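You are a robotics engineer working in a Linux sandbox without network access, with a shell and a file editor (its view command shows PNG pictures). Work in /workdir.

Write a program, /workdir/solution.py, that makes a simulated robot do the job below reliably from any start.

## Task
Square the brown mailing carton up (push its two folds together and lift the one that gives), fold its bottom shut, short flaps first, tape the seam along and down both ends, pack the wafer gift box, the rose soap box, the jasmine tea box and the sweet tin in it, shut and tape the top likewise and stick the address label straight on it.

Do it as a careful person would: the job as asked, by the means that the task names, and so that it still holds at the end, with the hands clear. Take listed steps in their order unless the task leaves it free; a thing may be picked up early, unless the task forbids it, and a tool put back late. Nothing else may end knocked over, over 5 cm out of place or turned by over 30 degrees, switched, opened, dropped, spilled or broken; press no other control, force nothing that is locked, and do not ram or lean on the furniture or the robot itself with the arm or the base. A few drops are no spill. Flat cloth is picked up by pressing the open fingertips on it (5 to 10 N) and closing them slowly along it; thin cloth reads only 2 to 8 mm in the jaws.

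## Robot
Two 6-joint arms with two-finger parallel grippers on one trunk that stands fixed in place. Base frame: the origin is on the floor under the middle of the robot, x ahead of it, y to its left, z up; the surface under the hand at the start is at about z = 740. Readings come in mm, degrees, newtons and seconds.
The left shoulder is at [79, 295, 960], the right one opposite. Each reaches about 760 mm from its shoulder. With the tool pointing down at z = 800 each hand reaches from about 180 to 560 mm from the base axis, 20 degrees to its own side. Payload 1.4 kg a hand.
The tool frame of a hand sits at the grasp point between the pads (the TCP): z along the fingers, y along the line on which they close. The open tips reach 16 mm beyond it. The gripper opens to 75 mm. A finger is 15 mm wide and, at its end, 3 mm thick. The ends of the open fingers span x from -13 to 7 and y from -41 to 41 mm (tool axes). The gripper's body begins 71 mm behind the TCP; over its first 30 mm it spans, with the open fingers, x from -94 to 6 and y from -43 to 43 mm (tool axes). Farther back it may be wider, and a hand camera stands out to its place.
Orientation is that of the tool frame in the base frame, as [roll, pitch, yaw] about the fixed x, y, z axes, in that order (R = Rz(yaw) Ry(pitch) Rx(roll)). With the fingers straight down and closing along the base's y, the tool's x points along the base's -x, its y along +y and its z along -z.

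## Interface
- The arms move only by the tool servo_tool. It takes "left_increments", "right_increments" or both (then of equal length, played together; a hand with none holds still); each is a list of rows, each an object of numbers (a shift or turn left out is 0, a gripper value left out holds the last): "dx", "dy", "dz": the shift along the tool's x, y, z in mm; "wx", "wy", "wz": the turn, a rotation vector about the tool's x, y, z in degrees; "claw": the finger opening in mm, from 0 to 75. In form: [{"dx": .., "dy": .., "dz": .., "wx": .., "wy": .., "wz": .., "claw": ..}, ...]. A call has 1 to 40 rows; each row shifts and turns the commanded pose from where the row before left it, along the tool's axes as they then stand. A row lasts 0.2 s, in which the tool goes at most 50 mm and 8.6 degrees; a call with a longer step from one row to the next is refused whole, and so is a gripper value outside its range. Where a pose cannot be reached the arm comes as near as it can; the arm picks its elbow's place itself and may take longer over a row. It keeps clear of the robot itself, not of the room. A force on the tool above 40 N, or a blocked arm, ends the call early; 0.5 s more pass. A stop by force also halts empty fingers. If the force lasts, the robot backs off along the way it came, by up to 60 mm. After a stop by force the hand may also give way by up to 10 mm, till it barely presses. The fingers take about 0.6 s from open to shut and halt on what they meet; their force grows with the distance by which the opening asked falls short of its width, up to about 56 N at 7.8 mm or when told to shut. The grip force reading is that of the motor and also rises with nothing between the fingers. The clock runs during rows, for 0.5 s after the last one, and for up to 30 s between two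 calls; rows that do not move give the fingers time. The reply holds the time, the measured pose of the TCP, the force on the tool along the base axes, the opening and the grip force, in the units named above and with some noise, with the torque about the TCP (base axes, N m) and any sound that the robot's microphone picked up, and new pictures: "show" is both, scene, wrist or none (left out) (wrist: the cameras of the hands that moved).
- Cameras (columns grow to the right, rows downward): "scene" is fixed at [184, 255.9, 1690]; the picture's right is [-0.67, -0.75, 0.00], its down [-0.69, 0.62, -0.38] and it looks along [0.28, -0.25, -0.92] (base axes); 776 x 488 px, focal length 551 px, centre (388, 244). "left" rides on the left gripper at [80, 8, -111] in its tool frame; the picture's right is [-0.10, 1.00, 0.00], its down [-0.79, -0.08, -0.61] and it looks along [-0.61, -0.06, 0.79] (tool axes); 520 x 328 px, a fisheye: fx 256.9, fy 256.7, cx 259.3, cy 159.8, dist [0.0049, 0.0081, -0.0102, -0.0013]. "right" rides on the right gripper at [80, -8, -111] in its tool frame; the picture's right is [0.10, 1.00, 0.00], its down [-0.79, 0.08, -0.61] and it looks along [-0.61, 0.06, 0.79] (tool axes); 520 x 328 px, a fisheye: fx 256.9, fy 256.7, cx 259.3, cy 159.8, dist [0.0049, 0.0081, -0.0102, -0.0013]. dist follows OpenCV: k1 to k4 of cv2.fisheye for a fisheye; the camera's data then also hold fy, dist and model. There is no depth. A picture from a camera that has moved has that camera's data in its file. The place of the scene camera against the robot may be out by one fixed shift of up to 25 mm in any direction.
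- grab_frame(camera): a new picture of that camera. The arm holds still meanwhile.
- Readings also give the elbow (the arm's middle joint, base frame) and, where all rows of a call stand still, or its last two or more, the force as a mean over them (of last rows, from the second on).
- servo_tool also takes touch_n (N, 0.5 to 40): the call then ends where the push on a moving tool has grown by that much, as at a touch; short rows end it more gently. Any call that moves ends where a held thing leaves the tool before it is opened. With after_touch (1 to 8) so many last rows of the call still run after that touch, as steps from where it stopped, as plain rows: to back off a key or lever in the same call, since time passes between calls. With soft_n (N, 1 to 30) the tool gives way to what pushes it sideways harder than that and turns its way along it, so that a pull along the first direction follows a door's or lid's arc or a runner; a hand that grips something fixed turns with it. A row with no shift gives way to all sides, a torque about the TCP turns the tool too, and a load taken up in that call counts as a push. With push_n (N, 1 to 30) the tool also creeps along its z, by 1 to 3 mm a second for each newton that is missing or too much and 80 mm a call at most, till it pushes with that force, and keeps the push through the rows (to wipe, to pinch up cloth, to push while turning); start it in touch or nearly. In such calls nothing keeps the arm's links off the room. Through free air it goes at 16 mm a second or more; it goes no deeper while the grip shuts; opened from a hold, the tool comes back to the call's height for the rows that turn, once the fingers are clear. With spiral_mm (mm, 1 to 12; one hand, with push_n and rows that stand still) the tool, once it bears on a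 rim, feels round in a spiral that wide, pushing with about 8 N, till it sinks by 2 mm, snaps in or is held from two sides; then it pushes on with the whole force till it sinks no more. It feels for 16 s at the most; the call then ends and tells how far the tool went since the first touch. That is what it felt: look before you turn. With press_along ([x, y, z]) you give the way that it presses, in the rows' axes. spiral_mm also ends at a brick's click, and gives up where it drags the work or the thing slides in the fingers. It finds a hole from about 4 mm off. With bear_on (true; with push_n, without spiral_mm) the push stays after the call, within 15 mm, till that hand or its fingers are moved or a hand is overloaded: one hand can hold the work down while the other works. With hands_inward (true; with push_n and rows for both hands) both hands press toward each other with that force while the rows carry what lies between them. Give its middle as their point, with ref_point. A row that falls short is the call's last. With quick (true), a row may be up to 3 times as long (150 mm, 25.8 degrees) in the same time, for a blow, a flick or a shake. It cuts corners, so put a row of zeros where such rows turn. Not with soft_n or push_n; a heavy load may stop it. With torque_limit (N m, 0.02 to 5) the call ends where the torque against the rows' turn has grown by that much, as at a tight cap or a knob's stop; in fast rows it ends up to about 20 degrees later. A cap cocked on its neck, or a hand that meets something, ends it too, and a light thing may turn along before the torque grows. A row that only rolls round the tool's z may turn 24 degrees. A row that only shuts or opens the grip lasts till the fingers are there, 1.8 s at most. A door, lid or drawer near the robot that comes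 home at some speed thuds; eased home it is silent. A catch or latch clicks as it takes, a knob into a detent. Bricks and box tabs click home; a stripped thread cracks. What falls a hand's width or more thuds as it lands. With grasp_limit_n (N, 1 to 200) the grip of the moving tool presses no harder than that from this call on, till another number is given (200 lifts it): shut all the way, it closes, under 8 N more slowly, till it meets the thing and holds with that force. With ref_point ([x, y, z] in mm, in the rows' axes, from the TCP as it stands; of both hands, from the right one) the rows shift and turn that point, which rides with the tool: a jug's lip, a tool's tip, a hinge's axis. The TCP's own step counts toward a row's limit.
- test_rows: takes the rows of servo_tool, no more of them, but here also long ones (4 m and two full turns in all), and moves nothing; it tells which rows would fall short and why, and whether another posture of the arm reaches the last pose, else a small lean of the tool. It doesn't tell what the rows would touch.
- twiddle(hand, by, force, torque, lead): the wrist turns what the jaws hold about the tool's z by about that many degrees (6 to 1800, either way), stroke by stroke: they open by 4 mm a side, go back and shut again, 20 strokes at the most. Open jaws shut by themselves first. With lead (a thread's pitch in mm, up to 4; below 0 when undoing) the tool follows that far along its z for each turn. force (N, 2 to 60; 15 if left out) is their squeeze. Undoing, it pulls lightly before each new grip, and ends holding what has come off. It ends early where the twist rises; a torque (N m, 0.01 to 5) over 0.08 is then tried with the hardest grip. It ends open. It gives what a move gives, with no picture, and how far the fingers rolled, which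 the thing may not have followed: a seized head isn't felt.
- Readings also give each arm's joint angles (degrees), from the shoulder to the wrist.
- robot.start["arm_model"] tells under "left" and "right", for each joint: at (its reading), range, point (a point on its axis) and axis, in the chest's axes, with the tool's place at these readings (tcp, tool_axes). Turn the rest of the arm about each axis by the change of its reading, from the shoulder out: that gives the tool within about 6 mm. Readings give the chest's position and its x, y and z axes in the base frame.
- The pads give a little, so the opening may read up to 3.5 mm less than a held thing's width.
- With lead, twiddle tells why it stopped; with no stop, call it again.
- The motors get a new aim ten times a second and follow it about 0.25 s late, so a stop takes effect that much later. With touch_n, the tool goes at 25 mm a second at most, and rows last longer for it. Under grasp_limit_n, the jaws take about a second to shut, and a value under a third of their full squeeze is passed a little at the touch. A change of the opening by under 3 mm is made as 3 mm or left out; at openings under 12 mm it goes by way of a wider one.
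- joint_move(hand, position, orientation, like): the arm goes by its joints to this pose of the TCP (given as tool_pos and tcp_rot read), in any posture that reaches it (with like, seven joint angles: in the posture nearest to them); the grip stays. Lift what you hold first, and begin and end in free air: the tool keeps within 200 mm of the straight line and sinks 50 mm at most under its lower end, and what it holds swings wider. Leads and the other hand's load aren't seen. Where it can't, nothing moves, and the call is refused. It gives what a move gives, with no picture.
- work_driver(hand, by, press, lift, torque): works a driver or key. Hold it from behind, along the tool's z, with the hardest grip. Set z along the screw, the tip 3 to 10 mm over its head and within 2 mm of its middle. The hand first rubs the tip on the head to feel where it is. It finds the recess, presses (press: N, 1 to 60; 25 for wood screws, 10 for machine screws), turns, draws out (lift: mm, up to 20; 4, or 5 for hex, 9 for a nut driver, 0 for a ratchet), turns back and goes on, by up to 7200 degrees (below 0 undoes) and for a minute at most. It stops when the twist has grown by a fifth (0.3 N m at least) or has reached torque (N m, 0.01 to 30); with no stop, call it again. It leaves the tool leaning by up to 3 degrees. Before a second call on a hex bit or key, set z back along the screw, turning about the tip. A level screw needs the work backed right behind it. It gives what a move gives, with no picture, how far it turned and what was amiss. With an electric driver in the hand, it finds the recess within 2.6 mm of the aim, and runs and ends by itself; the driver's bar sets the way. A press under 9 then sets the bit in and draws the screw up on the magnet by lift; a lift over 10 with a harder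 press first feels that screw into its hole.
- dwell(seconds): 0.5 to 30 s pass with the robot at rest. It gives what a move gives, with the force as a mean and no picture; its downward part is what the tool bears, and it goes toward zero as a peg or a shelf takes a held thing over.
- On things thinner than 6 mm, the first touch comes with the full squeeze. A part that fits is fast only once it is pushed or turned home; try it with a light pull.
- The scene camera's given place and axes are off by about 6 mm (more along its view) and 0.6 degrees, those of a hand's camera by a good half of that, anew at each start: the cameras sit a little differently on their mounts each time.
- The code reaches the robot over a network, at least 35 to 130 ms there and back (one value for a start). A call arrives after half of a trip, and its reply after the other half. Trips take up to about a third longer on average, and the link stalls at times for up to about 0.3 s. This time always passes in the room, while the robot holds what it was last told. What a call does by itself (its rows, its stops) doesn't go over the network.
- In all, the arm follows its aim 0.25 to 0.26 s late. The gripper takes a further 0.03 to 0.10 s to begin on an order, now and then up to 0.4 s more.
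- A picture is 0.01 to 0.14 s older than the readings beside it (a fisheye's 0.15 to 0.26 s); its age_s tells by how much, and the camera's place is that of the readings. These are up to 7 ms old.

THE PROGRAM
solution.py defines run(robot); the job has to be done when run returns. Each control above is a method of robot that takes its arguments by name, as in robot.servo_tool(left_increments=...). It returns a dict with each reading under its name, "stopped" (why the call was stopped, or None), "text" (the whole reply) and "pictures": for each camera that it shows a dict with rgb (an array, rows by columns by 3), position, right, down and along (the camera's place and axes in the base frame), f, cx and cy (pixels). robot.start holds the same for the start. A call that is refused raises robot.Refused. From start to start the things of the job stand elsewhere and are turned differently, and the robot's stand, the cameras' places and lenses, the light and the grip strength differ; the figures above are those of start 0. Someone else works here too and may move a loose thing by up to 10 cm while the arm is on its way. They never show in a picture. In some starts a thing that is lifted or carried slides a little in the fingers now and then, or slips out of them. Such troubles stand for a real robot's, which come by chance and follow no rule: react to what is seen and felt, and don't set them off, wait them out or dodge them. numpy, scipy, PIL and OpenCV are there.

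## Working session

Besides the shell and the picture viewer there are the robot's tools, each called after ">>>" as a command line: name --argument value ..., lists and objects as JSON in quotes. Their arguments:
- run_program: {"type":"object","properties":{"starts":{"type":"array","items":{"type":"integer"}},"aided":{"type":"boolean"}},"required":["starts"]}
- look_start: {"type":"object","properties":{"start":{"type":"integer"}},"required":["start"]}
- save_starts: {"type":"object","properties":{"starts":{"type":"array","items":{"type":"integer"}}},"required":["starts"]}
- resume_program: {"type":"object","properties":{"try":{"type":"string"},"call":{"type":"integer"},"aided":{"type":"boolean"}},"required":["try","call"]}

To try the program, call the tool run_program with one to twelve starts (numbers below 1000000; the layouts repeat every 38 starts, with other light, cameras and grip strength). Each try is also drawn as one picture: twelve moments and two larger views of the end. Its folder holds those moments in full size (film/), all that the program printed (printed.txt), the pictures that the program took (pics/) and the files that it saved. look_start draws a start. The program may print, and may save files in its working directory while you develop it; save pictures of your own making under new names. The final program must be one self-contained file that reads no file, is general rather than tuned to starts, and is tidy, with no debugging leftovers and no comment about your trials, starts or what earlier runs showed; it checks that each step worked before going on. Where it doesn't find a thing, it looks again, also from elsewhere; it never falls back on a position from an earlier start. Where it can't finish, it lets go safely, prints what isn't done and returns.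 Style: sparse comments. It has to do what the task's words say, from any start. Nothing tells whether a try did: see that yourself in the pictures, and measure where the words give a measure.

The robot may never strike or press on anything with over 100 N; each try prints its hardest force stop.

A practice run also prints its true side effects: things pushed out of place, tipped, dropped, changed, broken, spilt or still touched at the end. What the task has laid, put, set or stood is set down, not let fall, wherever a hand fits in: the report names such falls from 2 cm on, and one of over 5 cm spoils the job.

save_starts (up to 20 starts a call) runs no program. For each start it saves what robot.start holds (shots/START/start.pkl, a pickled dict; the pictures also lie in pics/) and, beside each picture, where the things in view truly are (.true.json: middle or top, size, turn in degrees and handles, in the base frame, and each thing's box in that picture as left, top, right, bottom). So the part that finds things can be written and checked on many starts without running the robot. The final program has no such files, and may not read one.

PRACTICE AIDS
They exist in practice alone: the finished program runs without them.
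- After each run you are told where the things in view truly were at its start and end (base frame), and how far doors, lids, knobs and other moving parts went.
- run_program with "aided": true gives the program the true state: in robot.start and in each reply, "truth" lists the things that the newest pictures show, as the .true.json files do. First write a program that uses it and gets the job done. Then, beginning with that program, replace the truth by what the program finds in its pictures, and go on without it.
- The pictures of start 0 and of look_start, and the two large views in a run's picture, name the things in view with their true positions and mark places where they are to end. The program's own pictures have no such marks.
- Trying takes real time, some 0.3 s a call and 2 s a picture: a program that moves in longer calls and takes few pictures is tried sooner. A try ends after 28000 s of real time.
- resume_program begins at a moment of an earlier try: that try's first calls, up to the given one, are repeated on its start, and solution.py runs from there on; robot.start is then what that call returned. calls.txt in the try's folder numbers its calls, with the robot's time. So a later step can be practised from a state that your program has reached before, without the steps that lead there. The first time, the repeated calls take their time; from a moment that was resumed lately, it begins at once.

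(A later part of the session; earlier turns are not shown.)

```bash
cd /workdir && cat old/job_v1.py old/truth_v1.py
```

```text
# ---------------------------------------------------------------- the job
# A carton's frame lies on the table under its middle: x away from the robot, y to the left along the seam.

HALF_W, HALF_L, WALL, FLAP, BOARD = 75.0, 105.0, 101.0, 76.0, 3.8
OUT_W, OUT_L = HALF_W + BOARD, HALF_L + BOARD
HALF_TUBE = WALL / 2 + FLAP
RIM = {"bottom": FLAP + WALL, "top": BOARD + WALL}
PARK = {h: pose((290, 430 * SIDE[h], 960), down(20 * SIDE[h], 10)) for h in HANDS}
ROLLER, ROLL, GUN_LEVEL = vec(141.5, -50.5, 0), vec(35, 7.5, 0), 29.0


def gun_blocks(T):
    return [block(T, (-154, -30, 0), (-20, -5, 47)), block(T, (-22, -50, 0), (92, 64, 58)),
            block(T, (90, -64, 0), (155, 0, 56))]


class Job:
    def __init__(self, robot):
        self.robot, self.room = robot, Room()
        self.arms = Arms(robot, self.room)
        self.eyes = Eyes(robot, self.arms)
        self.things, self.carton, self.spot = {}, None, None

    def note(self, name, T):
        self.things[name] = T
        if name == "gun":
            self.room.solids[name] = gun_blocks(T)
        elif name == "feeder":
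            self.room.solids[name] = [block(T, (-60, -61, 0), (60, 61, 76)), block(T, (-86, -40, 70), (0, 40, 78))]
        else:
            x, y, z = GOODS[name]
            self.room.solids[name] = [block(T, (-x / 2, -y / 2, 0), (x / 2, y / 2, z))]

    def note_carton(self, T, low, high):
        self.carton = T
        self.room.solids["carton"] = [block(T, low, high)]

    def park(self, *hands):
        for h in hands:
            self.arms.travel(h, PARK[h])

    def survey(self):
        self.park(*HANDS)
        found = self.eyes.survey()
        self.note_carton(found.pop("flat"), (-HALF_TUBE, -255, 0), (HALF_TUBE, HALF_L, 14))
        for name, T in found.items():
            self.note(name, T)
        self.spot = placed(420, -70, 20)

    def square_up(self):
        """The carton only gives if the fingertips push level with its creases, so the jaws are opened to suit."""
        arms, F = self.arms, self.carton
        fold = {LEFT: HALF_L, RIGHT: -HALF_L - 2 * HALF_W}
        crease = {LEFT: 3.5, RIGHT: 8.0}
        level = dict.fromkeys(HANDS, 0.0)
        slide = 70

        def opening(h, style):
            return max(crease[h] / sin(style[1]) - 6, 0)

        def finger(h, style, inward, z=0, angle=0):
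            (x, roll), r, late = style, opening(h, style) / 2 + 3, max(angle - 30, 0) / 60
            inward, roll = inward + SIDE[h] * slide * late, roll + (38 - roll) * late
            if h == RIGHT:
                inward, z = inward + 2 * HALF_W * (1 - cos(angle)), z + 2 * HALF_W * sin(angle) - angle / 6
            elif late:
                z += 4
            at = (x, fold[h] - SIDE[h] * (inward - r * cos(roll)), level[h] + z + r * sin(roll))
            return F @ tips(at, down(0, 0, -SIDE[h] * roll))

        def pushing(h, inward, angle, force):
            T = finger(h, style[h], inward, 0, angle)
            return pressing(h, T, -SIDE[h] * force * F[:3, 1] - 2 * UP * (angle <= 30 * (h == LEFT)))

        def rate(h, style):
            poses = [finger(h, style, -14), finger(h, style, 0), finger(h, style, 0, 0, 90)]
            room = arms.ease(h, poses, ("table", "carton"), opening(h, style), other=False)
            return min(room, 8) - 0.1 * abs(style[1] - 22)

        def styles(x):
            return {h: max(product([x], (16, 22)), key=lambda s: rate(h, s)) for h in HANDS}

        def span():
            return (arms.at(LEFT) - arms.at(RIGHT))[:3, 3] @ F[:3, 1]

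        style = best(map(styles, (0, 15, -15, 30, -30)),
                     lambda s: min(rate(h, s[h]) for h in HANDS) - 0.08 * abs(s[LEFT][0]), "get at the folds")
        for h in HANDS:
            arms.travel(h, finger(h, style[h], -14, 50), claw=opening(h, style[h]))
        arms.move({h: finger(h, style[h], -14, 12) for h in HANDS})
        arms.move({h: pressing(h, finger(h, style[h], -14, -2), -3 * UP) for h in HANDS}, speed=40, rest=1)
        level = {h: (arms.at(h) - finger(h, style[h], 0))[2, 3] for h in HANDS}
        arms.move({h: [pushing(h, 0, 0, 0), pushing(h, 10, 0, 2)] for h in HANDS}, speed=40, rest=1)
        flat = span()
        arms.move({h: [pushing(h, 5, a, n) for a, n in ((10, 5), (22, 9), (30, 13))] for h in HANDS}, speed=70, rest=1)
        if flat - span() < 21:
            raise Trouble("the carton did not give")
        arms.move({h: [pushing(h, 3, a, n) for a, n in ((45, 8), (60, 5), (75, 4), (90, 3))] for h in HANDS}, speed=70, show="scene")
        F = F @ pose((0, -slide, 0))

        def corner(angle, force, above=0):
            roll = np.interp(angle, (90, 135), (35, 14))
            y = -HALF_L - 2 * HALF_W * cos(angle) + 38 - 24 * cos(roll)
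            z = level[RIGHT] + 2 * BOARD + 2 * HALF_W * sin(angle) - 22 * sin(roll) + above
            T = F @ tips((style[RIGHT][0], y, z), down(0, 0, roll))
            return pressing(RIGHT, T, force * (0.25 * sin(angle) ** 4 * F[:3, 1] - UP))

        arms.go(RIGHT, corner(88, 0, 8), claw=44, speed=60, rest=1)
        arms.go(RIGHT, [corner(90, 5), corner(94, 11)], speed=60, show="scene")
        arms.go(LEFT, shifted(arms.at(LEFT), F[:3, :3] @ vec(0, 40, 50)), speed=80)
        self.note_carton(F, (-HALF_TUBE, -OUT_L, 0), (HALF_TUBE, OUT_L + 20, 2 * OUT_W))
        self.park(LEFT)
        pic("scene")
        arms.go(RIGHT, [corner(a, n) for a, n in ((108, 11), (122, 10), (135, 9))], speed=70, rest=20, show="scene")
        arms.go(RIGHT, [corner(a, n) for a, n in ((128, 5), (115, 4), (100, 2), (90, 0))] + [corner(85, 0, 45)], speed=90, show="scene")
        self.note_carton(F, (-HALF_TUBE, -OUT_L, 0), (HALF_TUBE, OUT_L, 2 * OUT_W))

    def stand_up(self):
        """Takes the lying carton by its upper near flap, and stands it on its far end at the work spot."""
        arms = self.arms
        self.park(RIGHT)
        F = self.eyes.carton(self.carton, "lying")
        self.note_carton(F, (-HALF_TUBE, -OUT_L, 0), (HALF_TUBE, OUT_L, 2 * OUT_W))
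        heel = vec(HALF_TUBE, 0, 0)
        end = self.spot @ pose((-OUT_W, 0, 0), ry(90)) @ pose(-heel)

        def pinch(body, bend, slant, y, out=0):
            z = vec(cos(slant), sin(slant), 0)
            hinge = body @ pose((-WALL / 2, y, 2 * OUT_W - BOARD / 2), ry(bend))
            return hinge @ pose((-58 - out, 0, 0), axes(z, np.sign(slant) * np.cross(z, UP)))

        def path(steep, slant, y):
            first, last = pinch(F, steep, slant, y), pinch(end, 0, slant, y)
            poses = []
            for s, lift in zip((0, 0.15, 0.3, 0.5, 0.7, 0.85, 1), (15, 15, 20, 30, 35, 35, 35)):
                bend = max(steep - 90 * s, 3)
                yaw = s * wrap(heading(self.spot) - heading(F))
                T = pinch(F @ pose(UP * lift, rz(yaw)) @ about(heel, ry(90 * s)), bend, slant, y)
                T[:2, 3] = blend(first, last, s)[:2, 3]
                poses.append(T)
            return poses + [last]

        def entry(steep, slant, y):
            T = pose(pinch(F, 0, slant, y)[:3, 3], pinch(F, steep, slant, y)[:3, :3])
            return [shifted(T, F[:3, :3] @ vec(x, 0, z)) for x, z in ((-40, 70), (-40, 16), (-3, 12))]

        def leave(steep, slant, y):
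            return pose(pinch(end, -2, slant, y, 42)[:3, 3], pinch(end, -30, slant, y)[:3, :3])

        def rate(option):
            hand, steep, slant, y = option
            poses = entry(*option[1:]) + path(*option[1:]) + [leave(*option[1:])]
            room = arms.ease(hand, poses, ("carton",), 60, other=False)
            return min(room, 10) - 0.1 * abs(y) - 0.03 * abs(abs(slant) - 45) - 0.1 * (steep - 25)

        hand, *way = best([(h, steep, -SIDE[h] * slant, y) for h, steep, slant, y in product(
            (RIGHT, LEFT), (25, 35, 45), (32, 45, 58), (0, -20, 20))], rate, "stand the carton up")
        arms.travel(hand, entry(*way)[0], claw=60)
        poses = path(*way)
        arms.go(hand, entry(*way)[1:], speed=70, show="both")
        if not 0.8 < arms.grip(hand, 0, show="both") < 9:
            raise Trouble("the flap is not in the fingers")
        arms.go(hand, poses[:-1], speed=120, turn=25)
        arms.go(hand, poses[-1], speed=40, rest=1, show="scene")
        arms.grip(hand, 55)
        arms.go(hand, leave(*way), speed=120)
        self.note_carton(self.spot, (-OUT_W, -OUT_L, 0), (OUT_W, OUT_L, 2 * HALF_TUBE))

    def fold_short(self, end):
        arms = self.arms
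        S = self.eyes.carton(self.carton, "standing")
        self.note_carton(S, (-OUT_W, -OUT_L, 0), (OUT_W, OUT_L, RIM[end] + FLAP))
        hinge = RIM[end] - BOARD

        def finger(h, lean, angle, opening, frame=self.spot, r=50):
            roll = np.interp(angle, (0, 45), (0, 20))
            out = BOARD / 2 + np.interp(opening, (0, 8), (0, BOARD / 2))
            at = (-28, SIDE[h] * (HALF_L + BOARD / 2 - r * sin(angle) + out * cos(angle)), hinge + r * cos(angle) + out * sin(angle))
            return frame @ tips(at, down(0, lean, -SIDE[h] * roll)) @ pose((0, -SIDE[h] * opening / 2, 0))

        def path(h, lean):
            return [raised(finger(h, lean + 20, 0, 0), 40)] + [finger(h, lean, a, 30) for a in (0, 30, 60, 90, 135)]

        lean = best((10, 15, 20, 25, 30), lambda l: min(6, arms.ease_both(
            {h: path(h, l) for h in HANDS}, ("carton",), 30)), "fold the short flaps")
        for h in (RIGHT, LEFT):
            arms.travel(h, raised(finger(h, lean + 20, 0, 0, S), 44), claw=70)
        arms.move({h: finger(h, lean, 0, 0, S) for h in HANDS}, speed=100)
        arms.move(dict(arms.aim), claw=0, show="both")
        arms.move({h: finger(h, lean, 0, 0) for h in HANDS}, speed=70, rest=1, show="both")
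        mark("pinched")
        arms.move({h: finger(h, lean, 0, 20) for h in HANDS}, claw=30, rest=2, show="scene")

        def folding(h, angle, force):
            return pressing(h, finger(h, lean, angle, 30), force * (self.spot[:3, :3] @ vec(0, -SIDE[h] * cos(angle), -sin(angle))))

        for a, n in ((8, 4), (18, 8), (35, 9), (60, 8), (90, 7), (115, 7), (135, 7)):
            arms.move({h: folding(h, a, n) for h in HANDS}, speed=70, rest=2, show="scene")
        arms.move({h: [finger(h, lean, 100, 30), raised(finger(h, lean + 20, 60, 30), 80)] for h in HANDS}, speed=120, show="both")

    def fold_long(self, end):
        """The left hand pinches the far flap and so steadies the carton while the right one folds the near flap."""
        arms = self.arms
        S = self.eyes.carton(self.carton, "standing")
        self.note_carton(S, (-OUT_W, -OUT_L, 0), (OUT_W, OUT_L, RIM[end] + FLAP))

        def finger(h, angle, roll, opening, r=54, inward=0, downward=0):
            x, z = HALF_W - r * sin(angle) + BOARD * cos(angle), RIM[end] + r * cos(angle) + BOARD * sin(angle) + 8 * (h == LEFT)
            T = S @ pose((SIDE[h] * x, SIDE[h] * 24, z), ry(-roll)) @ tips((-SIDE[h] * opening / 2, 0, 6), down(-90 * SIDE[h], 50))
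            return pressing(h, T, S[:3, :3] @ vec(-SIDE[h] * inward, -SIDE[h] * 0.3 * inward, -downward))

        def folding(h, angle, roll, opening, r, force=8.5):
            return finger(h, angle, roll, opening, r, force * cos(angle), force * sin(angle))

        start = {LEFT: finger(LEFT, 0, 0, BOARD), RIGHT: finger(RIGHT, 0, 15, BOARD)}
        for h in HANDS:
            arms.travel(h, raised(start[h], 45), claw=50)
        arms.move(start, speed=100)
        arms.move({LEFT: start[LEFT], RIGHT: finger(RIGHT, 0, 15, 30)}, claw={LEFT: 0, RIGHT: 30}, speed=30, rest=2, show="scene")
        for part in (((12, 10, 54), (30, 25, 54)), ((50, 38, 50), (70, 46, 45)), ((90, 52, 42), (90, 62, 42))):
            arms.move({LEFT: [finger(LEFT, b, b, BOARD, 54, 8.5 * cos(a)) for a, b, r in part],
                       RIGHT: [folding(RIGHT, a, 15, 30, r) for a, b, r in part]}, speed=60, turn=25, show="scene")
        mark("rolled")
        self.finish_long(S, end)

    def finish_long(self, S, end):
        arms = self.arms

        def finger(h, angle, roll, opening, r=54, inward=0, downward=0):
            x, z = HALF_W - r * sin(angle) + BOARD * cos(angle), RIM[end] + r * cos(angle) + BOARD * sin(angle) + 8 * (h == LEFT)
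            T = S @ pose((SIDE[h] * x, SIDE[h] * 24, z), ry(-roll)) @ tips((-SIDE[h] * opening / 2, 0, 6), down(-90 * SIDE[h], 50))
            return pressing(h, T, S[:3, :3] @ vec(-SIDE[h] * inward, -SIDE[h] * 0.3 * inward, -downward))

        def folding(h, angle, roll, opening, r, force=8.5):
            return finger(h, angle, roll, opening, r, force * cos(angle), force * sin(angle))

        arms.go(LEFT, [folding(LEFT, 62, 50, 32, 58, 6), folding(LEFT, 65, 20, 32, 58, 9)], claw=32, speed=80, show="scene")
        arms.go(LEFT, [folding(LEFT, 75, 0, 32, 58, 11), folding(LEFT, 90, 0, 32, 58, 13)], speed=60, rest=20, show="both")
        arms.go(RIGHT, [finger(RIGHT, 90, 15, 30, 42), shifted(finger(RIGHT, 90, 15, 30, 42), S[:3, :3] @ vec(0, -80, 60))], speed=100, show="both")
        self.note_carton(S, (-OUT_W, -OUT_L, 0), (OUT_W, OUT_L, RIM[end] + BOARD))

    def gun_load(self, grip):
        balls = vec((141.5, -50.5, 14, 14), (141.5, -50.5, -14, 14), (115, -35, -15, 16), (35, 7.5, 0, 30), (-140, -17, 0, 18), (-105, -17, 0, 18),
                    *[(35 + 30 * cos(a), 7.5 + 30 * sin(a), 0, 28) for a in range(0, 360, 60)])
        balls[:, :3] = apply(inv(grip), balls[:, :3])
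        return dict(balls=balls, weight=4.5, middle=apply(inv(grip), (15, 0, 0)))

    def fetch_gun(self):
        arms = self.arms
        G = raised(self.things["gun"], GUN_LEVEL)
        plain = pose((-55, -17.3, 0), DOWN)
        arms.travel(RIGHT, raised(G @ plain, 70), claw=60)
        arms.settle(RIGHT, G @ plain)
        arms.grip(RIGHT, 0)
        G2 = G @ about(ROLL, rz(60))
        arms.load[RIGHT] = self.gun_load(plain)
        arms.go(RIGHT, [raised(G @ plain, 25), raised(G2 @ plain, 25), G2 @ plain], speed=80, rest=1)
        arms.load[RIGHT] = None
        arms.go(RIGHT, G2 @ plain, rest=1)
        arms.grip(RIGHT, 60)
        arms.go(RIGHT, raised(G2 @ plain, 70), show="scene")
        self.note("gun", raised(G2, -GUN_LEVEL))
        self.gun_grip = grip = pose((-52, -17.3, 0), rz(180) @ DOWN)
        arms.travel(RIGHT, raised(G2 @ grip, 70), claw=60)
        arms.settle(RIGHT, G2 @ grip)
        arms.grip(RIGHT, 0, show="wrist")
        arms.load[RIGHT] = self.gun_load(grip)
        del self.room.solids["gun"]
        arms.go(RIGHT, raised(G2 @ grip, 100), speed=100, show="both")


def gun_at(S, y, z, angle, x=0):
    """The gun upright over the seam with its roller's axle at y, z and its handle raised by angle."""
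    return S @ pose((x, y, z), rx(angle) @ np.array([[0, 0, -1], [-1, 0, 0], [0, 1, 0.0]])) @ pose(-ROLLER)


GOODS = {"wafer gift box": (110, 50, 34), "rose soap box": (80, 52, 30), "jasmine tea box": (75, 50, 38), "sweet tin": (52, 52, 35)}


class Eyes:
    def __init__(self, robot, arms):
        self.robot, self.arms = robot, arms

    def survey(self):
        self.robot.grab_frame(camera="scene")
        def P(n, d=0):
            t = TRUTH[n]
            return placed(*(t.get('centre') or t['top'])[:2], t['yaw'] + d)
        o = {n: P(n) for n in GOODS}
        o.update(flat=P('c inside', 90) @ pose((45, 0, 0)), gun=P('red tape gun'), feeder=P('label feeder', 90))
        return o

    def carton(self, guess, shape):
        self.robot.grab_frame(camera="scene")
        T = true_carton(guess, shape)
        print('   carton', shape, T[:2, 3], round(heading(T), 1), 'guess', guess[:2, 3], heading(guess))
        return T


def true_carton(guess, shape):
    last = max(t.get('call', 0) for t in TRUTH.values())
    P = {n: t for n, t in TRUTH.items() if t.get('call', 0) == last and 'pivot' in t and 'flap' in n}
    C, Y = [], []
    for n, t in P.items():
        long = 'back' in n or 'front' in n
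        a, p = vec(*t['axis']), vec(*t['pivot'])
        if shape == "lying":
            if long:
                out = np.cross(a, UP) * (1 if 'back' in n else -1)
                C.append(p - out * WALL / 2); Y.append(atan(a[1], a[0]) + 90)
        else:
            upper = p[2] > 830
            C.append(p + np.cross(a, UP) * (1 if upper else -1) * (77 if long else 107)); Y += [atan(a[1], a[0]) + 90 * long] * (100 if long else 1)
    return placed(*np.mean(C, 0)[:2], heading(guess) + np.mean(wrap(vec(*Y) - heading(guess), 180))) if C else guess


def true_gun(guess):
    t = TRUTH['red tape gun']
    def res(w):
        R = turned(w) @ guess[:3, :3]
        h = np.hypot(R[0, 0], R[1, 0])
        return [*(R @ vec(-93, -17.3, 0) + t['centre'] - t['handles'][0]), 1.5 * h * wrap(heading(R) - t['yaw']),
                1.5 * (np.degrees(np.arccos(np.clip(R[2, 2], -1, 1))) - t.get('tilt', 0)), *(0.15 * w)]
    w = least_squares(res, np.zeros(3) + 0.1).x
    return pose(t['centre'], turned(w) @ guess[:3, :3])
```

>>> run_program --starts '[6,35,18,3,20,0,11,27]' --aided true

```text
start 6: the program ran to its end; ended at 13 s after 4 calls; force stops 0; side effects: none; picture: runs/047_start6/film.png
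truly, at the start (base frame, mm): brown mailing carton middle [457.0, 31.0, 742.0], turned -99.0 degrees; wafer gift box middle [629.0, 241.0, 757.0], turned 99.0 degrees; brown mailing carton inside top [413.0, 38.0, 818.0], turned -99.0 degrees; rose soap box middle [648.0, -42.0, 755.0], turned 106.0 degrees; jasmine tea box middle [652.0, 75.0, 759.0], turned -7.0 degrees; sweet tin middle [621.0, -165.0, 757.0], turned -126.0 degrees; address label middle [407.0, 268.0, 815.0], turned -96.0 degrees; red tape gun middle [514.0, -357.0, 769.0], turned 20.0 degrees; label feeder middle [433.0, 266.0, 777.0], turned -96.0 degrees; brown mailing carton right bottom flap middle [344.0, -133.0, 744.0], turned to -0.0 degrees (shut 90.0, open 0.0); brown mailing carton right wall middle [428.0, -147.0, 744.0], turned to 2.0 degrees (shut 90.0, open 0.0); brown mailing carton back bottom flap middle [345.0, -103.0, 751.0], turned to 0.0 degrees (shut 90.0, open 0.0); brown mailing carton back wall middle [433.0, -117.0, 751.0], turned to 178.0 degrees (shut 90.0, open 0.0)
truly, at the end (base frame, mm): brown mailing carton middle [457.0, 31.0, 742.0], turned -99.0 degrees; wafer gift box middle [629.0, 241.0, 757.0], turned 99.0 degrees; brown mailing carton inside top [413.0, 38.0, 818.0], turned -99.0 degrees; rose soap box middle [648.0, -42.0, 755.0], turned 106.0 degrees; jasmine tea box middle [652.0, 75.0, 759.0], turned -7.0 degrees; sweet tin middle [621.0, -165.0, 757.0], turned -126.0 degrees; address label middle [407.0, 268.0, 815.0], turned -96.0 degrees; label feeder middle [433.0, 266.0, 777.0], turned -96.0 degrees; red tape gun middle [514.0, -357.0, 769.0], turned 20.0 degrees; brown mailing carton right bottom flap middle [344.0, -133.0, 744.0],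 turned to -0.0 degrees (shut 90.0, open 0.0); brown mailing carton right wall middle [428.0, -147.0, 744.0], turned to 2.0 degrees (shut 90.0, open 0.0); brown mailing carton back bottom flap middle [345.0, -103.0, 751.0], turned to 0.0 degrees (shut 90.0, open 0.0); brown mailing carton back wall middle [433.0, -117.0, 751.0], turned to 178.0 degrees (shut 90.0, open 0.0); brown mailing carton left bottom flap middle [378.0, 74.0, 748.0], turned to 0.0 degrees (shut 90.0, open 0.0); brown mailing carton back top flap middle [521.0, -131.0, 751.0], turned to 0.0 degrees (shut 90.0, open 0.0)
truly, parts that move: brown mailing carton right bottom flap turns from 90 (shut) to 0 (open) degrees: -0 at the start, -0 to -0 on the way, -0 at the end; brown mailing carton right wall turns from 90 (shut) to 0 (open) degrees: 2 at the start, 2 to 2 on the way, 2 at the end; brown mailing carton back bottom flap turns from 90 (shut) to 0 (open) degrees: 0 at the start, 0 to 0 on the way, 0 at the end; brown mailing carton back wall turns from 90 (shut) to 0 (open) degrees: 178 at the start, 178 to 178 on the way, 178 at the end; brown mailing carton left bottom flap turns from 90 (shut) to 0 (open) degrees: 0 at the start, 0 to 0 on the way, 0 at the end; brown mailing carton front bottom flap turns from 90 (shut) to 0 (open) degrees: 0 at the start, 0 to 0 on the way, 0 at the end; brown mailing carton left wall turns from 90 (shut) to 0 (open) degrees: 2 at the start, 2 to 2 on the way, 2 at the end; brown mailing carton back top flap turns from 90 (shut) to 0 (open) degrees: 0 at the start, 0 to 0 on the way, 0 at the end

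start 35: the program ran to its end; ended at 11 s after 4 calls; force stops 0; side effects: none; picture: runs/047_start35/film.png
truly, at the start (base frame, mm): wafer gift box middle [528.0, 251.0, 757.0], turned 78.0 degrees; brown mailing carton inside top [383.0, 0.0, 818.0], turned -94.0 degrees; rose soap box middle [658.0, -63.0, 755.0], turned 145.0 degrees; jasmine tea box middle [656.0, 37.0, 759.0], turned -59.0 degrees; sweet tin middle [623.0, -199.0, 757.0], turned 97.0 degrees; address label middle [377.0, 256.0, 815.0], turned -94.0 degrees; brown mailing carton back bottom flap middle [328.0, -146.0, 751.0], turned to 0.0 degrees (shut 90.0, open 0.0); brown mailing carton back wall middle [416.0, -153.0, 751.0], turned to 178.0 degrees (shut 90.0, open 0.0); brown mailing carton front bottom flap middle [339.0, 3.0, 742.0], turned to 0.0 degrees (shut 90.0, open 0.0); brown mailing carton left bottom flap middle [345.0, 33.0, 748.0], turned to 0.0 degrees (shut 90.0, open 0.0); brown mailing carton left wall middle [430.0, 27.0, 748.0], turned to 2.0 degrees (shut 90.0, open 0.0); label feeder middle [403.0, 254.0, 777.0], turned -94.0 degrees; brown mailing carton back top flap middle [505.0, -160.0, 751.0], turned to 0.0 degrees (shut 90.0, open 0.0); brown mailing carton front top flap middle [516.0, -10.0, 742.0], turned to 0.0 degrees (shut 90.0, open 0.0); brown mailing carton left top flap middle [515.0, 20.0, 748.0], turned to 0.0 degrees (shut 90.0, open 0.0); red tape gun middle [411.0, -414.0, 769.0], turned 6.0 degrees
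truly, at the end (base frame, mm): brown mailing carton middle [428.0, -3.0, 742.0], turned -94.0 degrees; wafer gift box middle [528.0, 251.0, 757.0], turned 78.0 degrees; brown mailing carton inside top [383.0, 0.0, 818.0], turned -94.0 degrees; rose soap box middle [658.0, -63.0, 755.0], turned 145.0 degrees; jasmine tea box middle [656.0, 37.0, 759.0], turned -59.0 degrees; sweet tin middle [623.0, -199.0, 757.0], turned 97.0 degrees; address label middle [377.0, 256.0, 815.0], turned -94.0 degrees; red tape gun middle [411.0, -414.0, 769.0], turned 6.0 degrees; label feeder middle [403.0, 254.0, 777.0], turned -94.0 degrees; brown mailing carton right bottom flap middle [329.0, -177.0, 744.0], turned to -0.0 degrees (shut 90.0, open 0.0); brown mailing carton right wall middle [414.0, -183.0, 744.0], turned to 2.0 degrees (shut 90.0, open 0.0); brown mailing carton back bottom flap middle [328.0, -146.0, 751.0], turned to 0.0 degrees (shut 90.0, open 0.0); brown mailing carton back wall middle [416.0, -153.0, 751.0], turned to 178.0 degrees (shut 90.0, open 0.0); brown mailing carton back top flap middle [505.0, -160.0, 751.0], turned to 0.0 degrees (shut 90.0, open 0.0); brown mailing carton left bottom flap middle [345.0, 33.0, 748.0], turned to 0.0 degrees (shut 90.0, open 0.0)
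truly, parts that move: brown mailing carton back bottom flap turns from 90 (shut) to 0 (open) degrees: 0 at the start, 0 to 0 on the way, 0 at the end; brown mailing carton back wall turns from 90 (shut) to 0 (open) degrees: 178 at the start, 178 to 178 on the way, 178 at the end; brown mailing carton front bottom flap turns from 90 (shut) to 0 (open) degrees: 0 at the start, 0 to 0 on the way, 0 at the end; brown mailing carton left bottom flap turns from 90 (shut) to 0 (open) degrees: 0 at the start, 0 to 0 on the way, 0 at the end; brown mailing carton left wall turns from 90 (shut) to 0 (open) degrees: 2 at the start, 2 to 2 on the way, 2 at the end; brown mailing carton back top flap turns from 90 (shut) to 0 (open) degrees: 0 at the start, 0 to 0 on the way, 0 at the end; brown mailing carton front top flap turns from 90 (shut) to 0 (open) degrees: 0 at the start, 0 to 0 on the way, 0 at the end; brown mailing carton left top flap turns from 90 (shut) to 0 (open) degrees: 0 at the start, 0 to 0 on the way, 0 at the end

start 18: the program ran to its end; ended at 13 s after 4 calls; force stops 0; side effects: none; picture: runs/047_start18/film.png
truly, at the start (base frame, mm): brown mailing carton middle [451.0, -43.0, 742.0], turned -88.0 degrees; wafer gift box middle [659.0, 250.0, 757.0], turned -124.0 degrees; brown mailing carton inside top [407.0, -44.0, 818.0], turned -88.0 degrees; rose soap box middle [683.0, -125.0, 755.0], turned 46.0 degrees; jasmine tea box middle [709.0, 78.0, 759.0], turned -91.0 degrees; sweet tin middle [655.0, -288.0, 757.0], turned 108.0 degrees; address label middle [442.0, 243.0, 815.0], turned -100.0 degrees; red tape gun middle [537.0, -476.0, 769.0], turned 2.0 degrees; label feeder middle [468.0, 239.0, 777.0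], turned -100.0 degrees; brown mailing carton right bottom flap middle [371.0, -226.0, 744.0], turned to -0.0 degrees (shut 90.0, open 0.0); brown mailing carton back bottom flap middle [367.0, -196.0, 751.0], turned to 0.0 degrees (shut 90.0, open 0.0); brown mailing carton right wall middle [456.0, -223.0, 744.0], turned to 2.0 degrees (shut 90.0, open 0.0); brown mailing carton back wall middle [455.0, -193.0, 751.0], turned to 178.0 degrees (shut 90.0, open 0.0)
truly, at the end (base frame, mm): brown mailing carton middle [451.0, -43.0, 742.0], turned -88.0 degrees; wafer gift box middle [659.0, 250.0, 757.0], turned -124.0 degrees; brown mailing carton inside top [407.0, -44.0, 818.0], turned -88.0 degrees; rose soap box middle [683.0, -125.0, 755.0], turned 46.0 degrees; jasmine tea box middle [709.0, 78.0, 759.0], turned -91.0 degrees; sweet tin middle [655.0, -288.0, 757.0], turned 108.0 degrees; address label middle [442.0, 243.0, 815.0], turned -100.0 degrees; brown mailing carton right bottom flap middle [371.0, -226.0, 744.0], turned to -0.0 degrees (shut 90.0, open 0.0); label feeder middle [468.0, 239.0, 777.0], turned -100.0 degrees; brown mailing carton back bottom flap middle [367.0, -196.0, 751.0], turned to 0.0 degrees (shut 90.0, open 0.0); red tape gun middle [537.0, -476.0, 769.0], turned 2.0 degrees; brown mailing carton back wall middle [455.0, -193.0, 751.0], turned to 178.0 degrees (shut 90.0, open 0.0); brown mailing carton back top flap middle [544.0, -190.0, 751.0], turned to 0.0 degrees (shut 90.0, open 0.0); brown mailing carton front bottom flap middle [362.0, -46.0, 742.0], turned to 0.0 degrees (shut 90.0, open 0.0)
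truly, parts that move: brown mailing carton right bottom flap turns from 90 (shut) to 0 (open) degrees: -0 at the start, -0 to -0 on the way, -0 at the end; brown mailing carton back bottom flap turns from 90 (shut) to 0 (open) degrees: 0 at the start, 0 to 0 on the way, 0 at the end; brown mailing carton right wall turns from 90 (shut) to 0 (open) degrees: 2 at the start, 2 to 2 on the way, 2 at the end; brown mailing carton back wall turns from 90 (shut) to 0 (open) degrees: 178 at the start, 178 to 178 on the way, 178 at the end; brown mailing carton front bottom flap turns from 90 (shut) to 0 (open) degrees: 0 at the start, 0 to 0 on the way, 0 at the end; brown mailing carton left bottom flap turns from 90 (shut) to 0 (open) degrees: 0 at the start, 0 to 0 on the way, 0 at the end; brown mailing carton left wall turns from 90 (shut) to 0 (open) degrees: 2 at the start, 2 to 2 on the way, 2 at the end; brown mailing carton back top flap turns from 90 (shut) to 0 (open) degrees: 0 at the start, 0 to 0 on the way, 0 at the end

start 3: the program ran to its end; ended at 12 s after 4 calls; force stops 0; side effects: none; picture: runs/047_start3/film.png
truly, at the start (base frame, mm): brown mailing carton middle [300.0, -162.0, 742.0], turned -137.0 degrees; wafer gift box middle [483.0, 93.0, 757.0], turned -33.0 degrees; brown mailing carton inside top [270.0, -129.0, 818.0], turned -137.0 degrees; rose soap box middle [651.0, -125.0, 755.0], turned -125.0 degrees; jasmine tea box middle [475.0, -54.0, 759.0], turned 59.0 degrees; sweet tin middle [542.0, -131.0, 757.0], turned 173.0 degrees; address label middle [289.0, 137.0, 815.0], turned -119.0 degrees; brown mailing carton left top flap middle [380.0, -204.0, 748.0], turned to 0.0 degrees (shut 90.0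, open 0.0); brown mailing carton front top flap middle [360.0, -227.0, 742.0], turned to 0.0 degrees (shut 90.0, open 0.0); brown mailing carton left wall middle [322.0, -141.0, 748.0], turned to 2.0 degrees (shut 90.0, open 0.0); brown mailing carton back top flap middle [250.0, -329.0, 751.0], turned to 0.0 degrees (shut 90.0, open 0.0); brown mailing carton back wall middle [190.0, -263.0, 751.0], turned to 178.0 degrees (shut 90.0, open 0.0); brown mailing carton left bottom flap middle [265.0, -79.0, 748.0], turned to 0.0 degrees (shut 90.0, open 0.0); brown mailing carton front bottom flap middle [240.0, -96.0, 742.0], turned to 0.0 degrees (shut 90.0, open 0.0); brown mailing carton back bottom flap middle [129.0, -198.0, 751.0], turned to 0.0 degrees (shut 90.0, open 0.0); carton leaflet middle [569.0, -411.0, 873.0], turned -116.0 degrees
truly, at the end (base frame, mm): brown mailing carton middle [300.0, -162.0, 742.0], turned -137.0 degrees; wafer gift box middle [483.0, 93.0, 757.0], turned -33.0 degrees; brown mailing carton inside top [270.0, -129.0, 818.0], turned -137.0 degrees; rose soap box middle [651.0, -125.0, 755.0], turned -125.0 degrees; jasmine tea box middle [475.0, -54.0, 759.0], turned 59.0 degrees; sweet tin middle [542.0, -131.0, 757.0], turned 173.0 degrees; address label middle [289.0, 137.0, 815.0], turned -119.0 degrees; brown mailing carton back top flap middle [250.0, -329.0, 751.0], turned to 0.0 degrees (shut 90.0, open 0.0); brown mailing carton back wall middle [190.0, -263.0, 751.0], turned to 178.0 degrees (shut 90.0, open 0.0); red tape gun middle [71.0, -527.0, 769.0], turned -21.0 degrees; carton leaflet middle [569.0, -411.0, 873.0], turned -116.0 degrees; brown mailing carton front top flap middle [360.0, -227.0, 742.0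], turned to 0.0 degrees (shut 90.0, open 0.0); brown mailing carton left top flap middle [380.0, -204.0, 748.0], turned to 0.0 degrees (shut 90.0, open 0.0); brown mailing carton back bottom flap middle [129.0, -198.0, 751.0], turned to 0.0 degrees (shut 90.0, open 0.0); label feeder middle [312.0, 125.0, 777.0], turned -119.0 degrees; brown mailing carton left wall middle [322.0, -141.0, 748.0], turned to 2.0 degrees (shut 90.0, open 0.0)
truly, parts that move: brown mailing carton left top flap turns from 90 (shut) to 0 (open) degrees: 0 at the start, 0 to 0 on the way, 0 at the end; brown mailing carton front top flap turns from 90 (shut) to 0 (open) degrees: 0 at the start, 0 to 0 on the way, 0 at the end; brown mailing carton left wall turns from 90 (shut) to 0 (open) degrees: 2 at the start, 2 to 2 on the way, 2 at the end; brown mailing carton back top flap turns from 90 (shut) to 0 (open) degrees: 0 at the start, 0 to 0 on the way, 0 at the end; brown mailing carton back wall turns from 90 (shut) to 0 (open) degrees: 178 at the start, 178 to 178 on the way, 178 at the end; brown mailing carton left bottom flap turns from 90 (shut) to 0 (open) degrees: 0 at the start, 0 to 0 on the way, 0 at the end; brown mailing carton front bottom flap turns from 90 (shut) to 0 (open) degrees: 0 at the start, 0 to 0 on the way, 0 at the end; brown mailing carton back bottom flap turns from 90 (shut) to 0 (open) degrees: 0 at the start, 0 to 0 on the way, 0 at the end

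start 20: the program ran to its end; ended at 12 s after 4 calls; force stops 0; side effects: none; picture: runs/047_start20/film.png
truly, at the start (base frame, mm): brown mailing carton middle [344.0, -204.0, 742.0], turned -118.0 degrees; wafer gift box middle [519.0, -77.0, 757.0], turned -130.0 degrees; brown mailing carton inside top [305.0, -183.0, 818.0], turned -118.0 degrees; rose soap box middle [691.0, -105.0, 755.0], turned -166.0 degrees; jasmine tea box middle [529.0, -284.0, 759.0], turned -142.0 degrees; sweet tin middle [565.0, -192.0, 757.0], turned -130.0 degrees; address label middle [423.0, 86.0, 815.0], turned -153.0 degrees; brown mailing carton back wall middle [273.0, -336.0, 751.0], turned to 178.0 degrees (shut 90.0, open 0.0); brown mailing carton back bottom flap middle [195.0, -294.0, 751.0], turned to 0.0 degrees (shut 90.0, open 0.0); brown mailing carton left wall middle [358.0, -178.0, 748.0], turned to 2.0 degrees (shut 90.0, open 0.0); brown mailing carton back top flap middle [352.0, -378.0, 751.0], turned to 0.0 degrees (shut 90.0, open 0.0); brown mailing carton front bottom flap middle [266.0, -162.0, 742.0], turned to 0.0 degrees (shut 90.0, open 0.0); brown mailing carton left bottom flap middle [283.0, -137.0, 748.0], turned to 0.0 degrees (shut 90.0, open 0.0); brown mailing carton front top flap middle [422.0, -246.0, 742.0], turned to 0.0 degrees (shut 90.0, open 0.0); brown mailing carton left top flap middle [433.0, -218.0, 748.0], turned to 0.0 degrees (shut 90.0, open 0.0); red tape gun middle [209.0, -505.0, 769.0], turned -23.0 degrees
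truly, at the end (base frame, mm): brown mailing carton middle [344.0, -204.0, 742.0], turned -118.0 degrees; wafer gift box middle [519.0, -77.0, 757.0], turned -130.0 degrees; brown mailing carton inside top [305.0, -183.0, 818.0], turned -118.0 degrees; rose soap box middle [691.0, -105.0, 755.0], turned -166.0 degrees; jasmine tea box middle [529.0, -284.0, 759.0], turned -142.0 degrees; sweet tin middle [565.0, -192.0, 757.0], turned -130.0 degrees; address label middle [423.0, 86.0, 815.0], turned -153.0 degrees; red tape gun middle [209.0, -505.0, 769.0], turned -23.0 degrees; brown mailing carton back top flap middle [352.0, -378.0, 751.0], turned to 0.0 degrees (shut 90.0, open 0.0); brown mailing carton back wall middle [273.0, -336.0, 751.0], turned to 178.0 degrees (shut 90.0, open 0.0); brown mailing carton back bottom flap middle [195.0, -294.0, 751.0], turned to 0.0 degrees (shut 90.0, open 0.0); brown mailing carton front top flap middle [422.0, -246.0, 742.0], turned to 0.0 degrees (shut 90.0, open 0.0); brown mailing carton left top flap middle [433.0, -218.0, 748.0], turned to 0.0 degrees (shut 90.0, open 0.0); carton leaflet middle [588.0, -506.0, 873.0], turned -121.0 degrees; brown mailing carton left wall middle [358.0, -178.0, 748.0], turned to 2.0 degrees (shut 90.0, open 0.0); brown mailing carton front bottom flap middle [266.0, -162.0, 742.0], turned to 0.0 degrees (shut 90.0, open 0.0)
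truly, parts that move: brown mailing carton back wall turns from 90 (shut) to 0 (open) degrees: 178 at the start, 178 to 178 on the way, 178 at the end; brown mailing carton back bottom flap turns from 90 (shut) to 0 (open) degrees: 0 at the start, 0 to 0 on the way, 0 at the end; brown mailing carton left wall turns from 90 (shut) to 0 (open) degrees: 2 at the start, 2 to 2 on the way, 2 at the end; brown mailing carton back top flap turns from 90 (shut) to 0 (open) degrees: 0 at the start, 0 to 0 on the way, 0 at the end; brown mailing carton front bottom flap turns from 90 (shut) to 0 (open) degrees: 0 at the start, 0 to 0 on the way, 0 at the end; brown mailing carton left bottom flap turns from 90 (shut) to 0 (open) degrees: 0 at the start, 0 to 0 on the way, 0 at the end; brown mailing carton front top flap turns from 90 (shut) to 0 (open) degrees: 0 at the start, 0 to 0 on the way, 0 at the end; brown mailing carton left top flap turns from 90 (shut) to 0 (open) degrees: 0 at the start, 0 to 0 on the way, 0 at the end

start 0: the program ran to its end; ended at 11 s after 4 calls; force stops 0; side effects: none; picture: runs/047_start0/film.png
truly, at the start (base frame, mm): wafer gift box middle [612.0, 263.0, 757.0], turned 159.0 degrees; brown mailing carton inside top [342.0, 15.0, 818.0], turned -107.0 degrees; rose soap box middle [601.0, -78.0, 755.0], turned -165.0 degrees; jasmine tea box middle [581.0, 135.0, 759.0], turned 31.0 degrees; sweet tin middle [616.0, 22.0, 757.0], turned 54.0 degrees; address label middle [376.0, 350.0, 815.0], turned -86.0 degrees; brown mailing carton back wall middle [340.0, -141.0, 751.0], turned to 178.0 degrees (shut 90.0, open 0.0); brown mailing carton back bottom flap middle [255.0, -115.0, 751.0], turned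 to 0.0 degrees (shut 90.0, open 0.0); label feeder middle [402.0, 352.0, 777.0], turned -86.0 degrees; brown mailing carton back top flap middle [425.0, -167.0, 751.0], turned to 0.0 degrees (shut 90.0, open 0.0); brown mailing carton front bottom flap middle [300.0, 28.0, 742.0], turned to 0.0 degrees (shut 90.0, open 0.0); brown mailing carton left wall middle [394.0, 31.0, 748.0], turned to 2.0 degrees (shut 90.0, open 0.0); brown mailing carton left bottom flap middle [312.0, 56.0, 748.0], turned to 0.0 degrees (shut 90.0, open 0.0); brown mailing carton front top flap middle [470.0, -24.0, 742.0], turned to 0.0 degrees (shut 90.0, open 0.0); brown mailing carton left top flap middle [475.0, 6.0, 748.0], turned to 0.0 degrees (shut 90.0, open 0.0); red tape gun middle [500.0, -383.0, 769.0], turned 11.0 degrees
truly, at the end (base frame, mm): brown mailing carton middle [385.0, 2.0, 742.0], turned -107.0 degrees; wafer gift box middle [612.0, 263.0, 757.0], turned 159.0 degrees; brown mailing carton inside top [342.0, 15.0, 818.0], turned -107.0 degrees; rose soap box middle [601.0, -78.0, 755.0], turned -165.0 degrees; jasmine tea box middle [581.0, 135.0, 759.0], turned 31.0 degrees; sweet tin middle [616.0, 22.0, 757.0], turned 54.0 degrees; address label middle [376.0, 350.0, 815.0], turned -86.0 degrees; label feeder middle [402.0, 352.0, 777.0], turned -86.0 degrees; red tape gun middle [500.0, -383.0, 769.0], turned 11.0 degrees; brown mailing carton right wall middle [331.0, -170.0, 744.0], turned to 2.0 degrees (shut 90.0, open 0.0); brown mailing carton right top flap middle [413.0, -195.0, 744.0], turned to -0.0 degrees (shut 90.0, open 0.0); brown mailing carton back wall middle [340.0, -141.0, 751.0], turned to 178.0 degrees (shut 90.0, open 0.0); brown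 mailing carton right bottom flap middle [250.0, -145.0, 744.0], turned to -0.0 degrees (shut 90.0, open 0.0); brown mailing carton back top flap middle [425.0, -167.0, 751.0], turned to 0.0 degrees (shut 90.0, open 0.0); brown mailing carton back bottom flap middle [255.0, -115.0, 751.0], turned to 0.0 degrees (shut 90.0, open 0.0); brown mailing carton left bottom flap middle [312.0, 56.0, 748.0], turned to 0.0 degrees (shut 90.0, open 0.0)
truly, parts that move: brown mailing carton back wall turns from 90 (shut) to 0 (open) degrees: 178 at the start, 178 to 178 on the way, 178 at the end; brown mailing carton back bottom flap turns from 90 (shut) to 0 (open) degrees: 0 at the start, 0 to 0 on the way, 0 at the end; brown mailing carton back top flap turns from 90 (shut) to 0 (open) degrees: 0 at the start, 0 to 0 on the way, 0 at the end; brown mailing carton front bottom flap turns from 90 (shut) to 0 (open) degrees: 0 at the start, 0 to 0 on the way, 0 at the end; brown mailing carton left wall turns from 90 (shut) to 0 (open) degrees: 2 at the start, 2 to 2 on the way, 2 at the end; brown mailing carton left bottom flap turns from 90 (shut) to 0 (open) degrees: 0 at the start, 0 to 0 on the way, 0 at the end; brown mailing carton front top flap turns from 90 (shut) to 0 (open) degrees: 0 at the start, 0 to 0 on the way, 0 at the end; brown mailing carton left top flap turns from 90 (shut) to 0 (open) degrees: 0 at the start, 0 to 0 on the way, 0 at the end

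start 11: the program ran to its end; ended at 12 s after 4 calls; force stops 0; side effects: none; picture: runs/047_start11/film.png
truly, at the start (base frame, mm): brown mailing carton middle [389.0, 81.0, 742.0], turned -64.0 degrees; wafer gift box middle [513.0, 354.0, 757.0], turned 68.0 degrees; brown mailing carton inside top [349.0, 62.0, 818.0], turned -64.0 degrees; rose soap box middle [645.0, 24.0, 755.0], turned -120.0 degrees; jasmine tea box middle [642.0, 232.0, 759.0], turned 45.0 degrees; sweet tin middle [660.0, -108.0, 757.0], turned 121.0 degrees; address label middle [347.0, 282.0, 815.0], turned -82.0 degrees; label feeder middle [373.0, 286.0, 777.0], turned -82.0 degrees; red tape gun middle [472.0, -353.0, 769.0], turned 17.0 degrees; brown mailing carton left wall middle [376.0, 108.0, 748.0], turned to 2.0 degrees (shut 90.0, open 0.0); brown mailing carton left bottom flap middle [300.0, 71.0, 748.0], turned to 0.0 degrees (shut 90.0, open 0.0); brown mailing carton left top flap middle [453.0, 145.0, 748.0], turned to 0.0 degrees (shut 90.0, open 0.0); brown mailing carton front bottom flap middle [309.0, 43.0, 742.0], turned to 0.0 degrees (shut 90.0, open 0.0); brown mailing carton front top flap middle [470.0, 119.0, 742.0], turned to 0.0 degrees (shut 90.0, open 0.0); brown mailing carton right bottom flap middle [391.0, -118.0, 744.0], turned to -0.0 degrees (shut 90.0, open 0.0); brown mailing carton back bottom flap middle [374.0, -93.0, 751.0], turned to 0.0 degrees (shut 90.0, open 0.0)
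truly, at the end (base frame, mm): brown mailing carton middle [389.0, 81.0, 742.0], turned -64.0 degrees; wafer gift box middle [513.0, 354.0, 757.0], turned 68.0 degrees; brown mailing carton inside top [349.0, 62.0, 818.0], turned -64.0 degrees; rose soap box middle [645.0, 24.0, 755.0], turned -120.0 degrees; jasmine tea box middle [642.0, 232.0, 759.0], turned 45.0 degrees; sweet tin middle [660.0, -108.0, 757.0], turned 121.0 degrees; address label middle [347.0, 282.0, 815.0], turned -82.0 degrees; label feeder middle [373.0, 286.0, 777.0], turned -82.0 degrees; red tape gun middle [472.0, -353.0, 769.0], turned 17.0 degrees; brown mailing carton left top flap middle [453.0, 145.0, 748.0], turned to 0.0 degrees (shut 90.0, open 0.0); brown mailing carton left wall middle [376.0, 108.0, 748.0], turned to 2.0 degrees (shut 90.0, open 0.0); brown mailing carton right bottom flap middle [391.0, -118.0, 744.0], turned to -0.0 degrees (shut 90.0, open 0.0); brown mailing carton back bottom flap middle [374.0, -93.0, 751.0], turned to 0.0 degrees (shut 90.0, open 0.0); brown mailing carton left bottom flap middle [300.0, 71.0, 748.0], turned to 0.0 degrees (shut 90.0, open 0.0); brown mailing carton front top flap middle [470.0, 119.0, 742.0], turned to 0.0 degrees (shut 90.0, open 0.0); brown mailing carton front bottom flap middle [309.0, 43.0, 742.0], turned to 0.0 degrees (shut 90.0, open 0.0)
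truly, parts that move: brown mailing carton left wall turns from 90 (shut) to 0 (open) degrees: 2 at the start, 2 to 2 on the way, 2 at the end; brown mailing carton left bottom flap turns from 90 (shut) to 0 (open) degrees: 0 at the start, 0 to 0 on the way, 0 at the end; brown mailing carton left top flap turns from 90 (shut) to 0 (open) degrees: 0 at the start, 0 to 0 on the way, 0 at the end; brown mailing carton front bottom flap turns from 90 (shut) to 0 (open) degrees: 0 at the start, 0 to 0 on the way, 0 at the end; brown mailing carton front top flap turns from 90 (shut) to 0 (open) degrees: 0 at the start, 0 to 0 on the way, 0 at the end; brown mailing carton right bottom flap turns from 90 (shut) to 0 (open) degrees: -0 at the start, -0 to -0 on the way, -0 at the end; brown mailing carton back bottom flap turns from 90 (shut) to 0 (open) degrees: 0 at the start, 0 to 0 on the way, 0 at the end; brown mailing carton back wall turns from 90 (shut) to 0 (open) degrees: 178 at the start, 178 to 178 on the way, 178 at the end

start 27: the program ran to its end; ended at 11 s after 4 calls; force stops 0; side effects: none; picture: runs/047_start27/film.png
truly, at the start (base frame, mm): brown mailing carton middle [393.0, -112.0, 742.0], turned -87.0 degrees; wafer gift box middle [608.0, 229.0, 757.0], turned 62.0 degrees; brown mailing carton inside top [349.0, -114.0, 818.0], turned -87.0 degrees; rose soap box middle [608.0, -177.0, 755.0], turned 175.0 degrees; jasmine tea box middle [591.0, -55.0, 759.0], turned -50.0 degrees; sweet tin middle [630.0, -274.0, 757.0], turned 178.0 degrees; address label middle [343.0, 267.0, 815.0], turned -98.0 degrees; brown mailing carton back bottom flap middle [312.0, -266.0, 751.0], turned to 0.0 degrees (shut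 90.0, open 0.0); brown mailing carton back wall middle [401.0, -262.0, 751.0], turned to 178.0 degrees (shut 90.0, open 0.0); brown mailing carton front bottom flap middle [305.0, -117.0, 742.0], turned to 0.0 degrees (shut 90.0, open 0.0); brown mailing carton left bottom flap middle [307.0, -86.0, 748.0], turned to 0.0 degrees (shut 90.0, open 0.0); label feeder middle [368.0, 263.0, 777.0], turned -98.0 degrees; brown mailing carton back top flap middle [489.0, -258.0, 751.0], turned to 0.0 degrees (shut 90.0, open 0.0); brown mailing carton left wall middle [392.0, -82.0, 748.0], turned to 2.0 degrees (shut 90.0, open 0.0); brown mailing carton front top flap middle [482.0, -108.0, 742.0], turned to 0.0 degrees (shut 90.0, open 0.0); brown mailing carton left top flap middle [477.0, -78.0, 748.0], turned to 0.0 degrees (shut 90.0, open 0.0)
truly, at the end (base frame, mm): brown mailing carton middle [393.0, -112.0, 742.0], turned -87.0 degrees; wafer gift box middle [608.0, 229.0, 757.0], turned 62.0 degrees; brown mailing carton inside top [349.0, -114.0, 818.0], turned -87.0 degrees; rose soap box middle [608.0, -177.0, 755.0], turned 175.0 degrees; jasmine tea box middle [591.0, -55.0, 759.0], turned -50.0 degrees; sweet tin middle [630.0, -274.0, 757.0], turned 178.0 degrees; address label middle [343.0, 267.0, 815.0], turned -98.0 degrees; brown mailing carton back bottom flap middle [312.0, -266.0, 751.0], turned to 0.0 degrees (shut 90.0, open 0.0); label feeder middle [368.0, 263.0, 777.0], turned -98.0 degrees; red tape gun middle [457.0, -464.0, 769.0], turned 11.0 degrees; brown mailing carton back wall middle [401.0, -262.0, 751.0], turned to 178.0 degrees (shut 90.0, open 0.0); brown mailing carton back top flap middle [489.0, -258.0, 751.0], turned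 to 0.0 degrees (shut 90.0, open 0.0); brown mailing carton front bottom flap middle [305.0, -117.0, 742.0], turned to 0.0 degrees (shut 90.0, open 0.0); brown mailing carton left bottom flap middle [307.0, -86.0, 748.0], turned to 0.0 degrees (shut 90.0, open 0.0); yellow t-shirt middle [580.0, 628.0, 762.0], its own corners (two of the hem, then the upper outer ends) [[530.0, 605.0, 743.0], [584.0, 634.0, 742.0], [613.0, 566.0, 741.0], [537.0, 743.0, 741.0]], the middle of its top edge [626.0, 663.0, 742.0], 22% lying open; brown mailing carton left wall middle [392.0, -82.0, 748.0], turned to 2.0 degrees (shut 90.0, open 0.0)
truly, parts that move: brown mailing carton back bottom flap turns from 90 (shut) to 0 (open) degrees: 0 at the start, 0 to 0 on the way, 0 at the end; brown mailing carton back wall turns from 90 (shut) to 0 (open) degrees: 178 at the start, 178 to 178 on the way, 178 at the end; brown mailing carton front bottom flap turns from 90 (shut) to 0 (open) degrees: 0 at the start, 0 to 0 on the way, 0 at the end; brown mailing carton left bottom flap turns from 90 (shut) to 0 (open) degrees: 0 at the start, 0 to 0 on the way, 0 at the end; brown mailing carton back top flap turns from 90 (shut) to 0 (open) degrees: 0 at the start, 0 to 0 on the way, 0 at the end; brown mailing carton left wall turns from 90 (shut) to 0 (open) degrees: 2 at the start, 2 to 2 on the way, 2 at the end; brown mailing carton front top flap turns from 90 (shut) to 0 (open) degrees: 0 at the start, 0 to 0 on the way, 0 at the end; brown mailing carton left top flap turns from 90 (shut) to 0 (open) degrees: 0 at the start, 0 to 0 on the way, 0 at the end
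```

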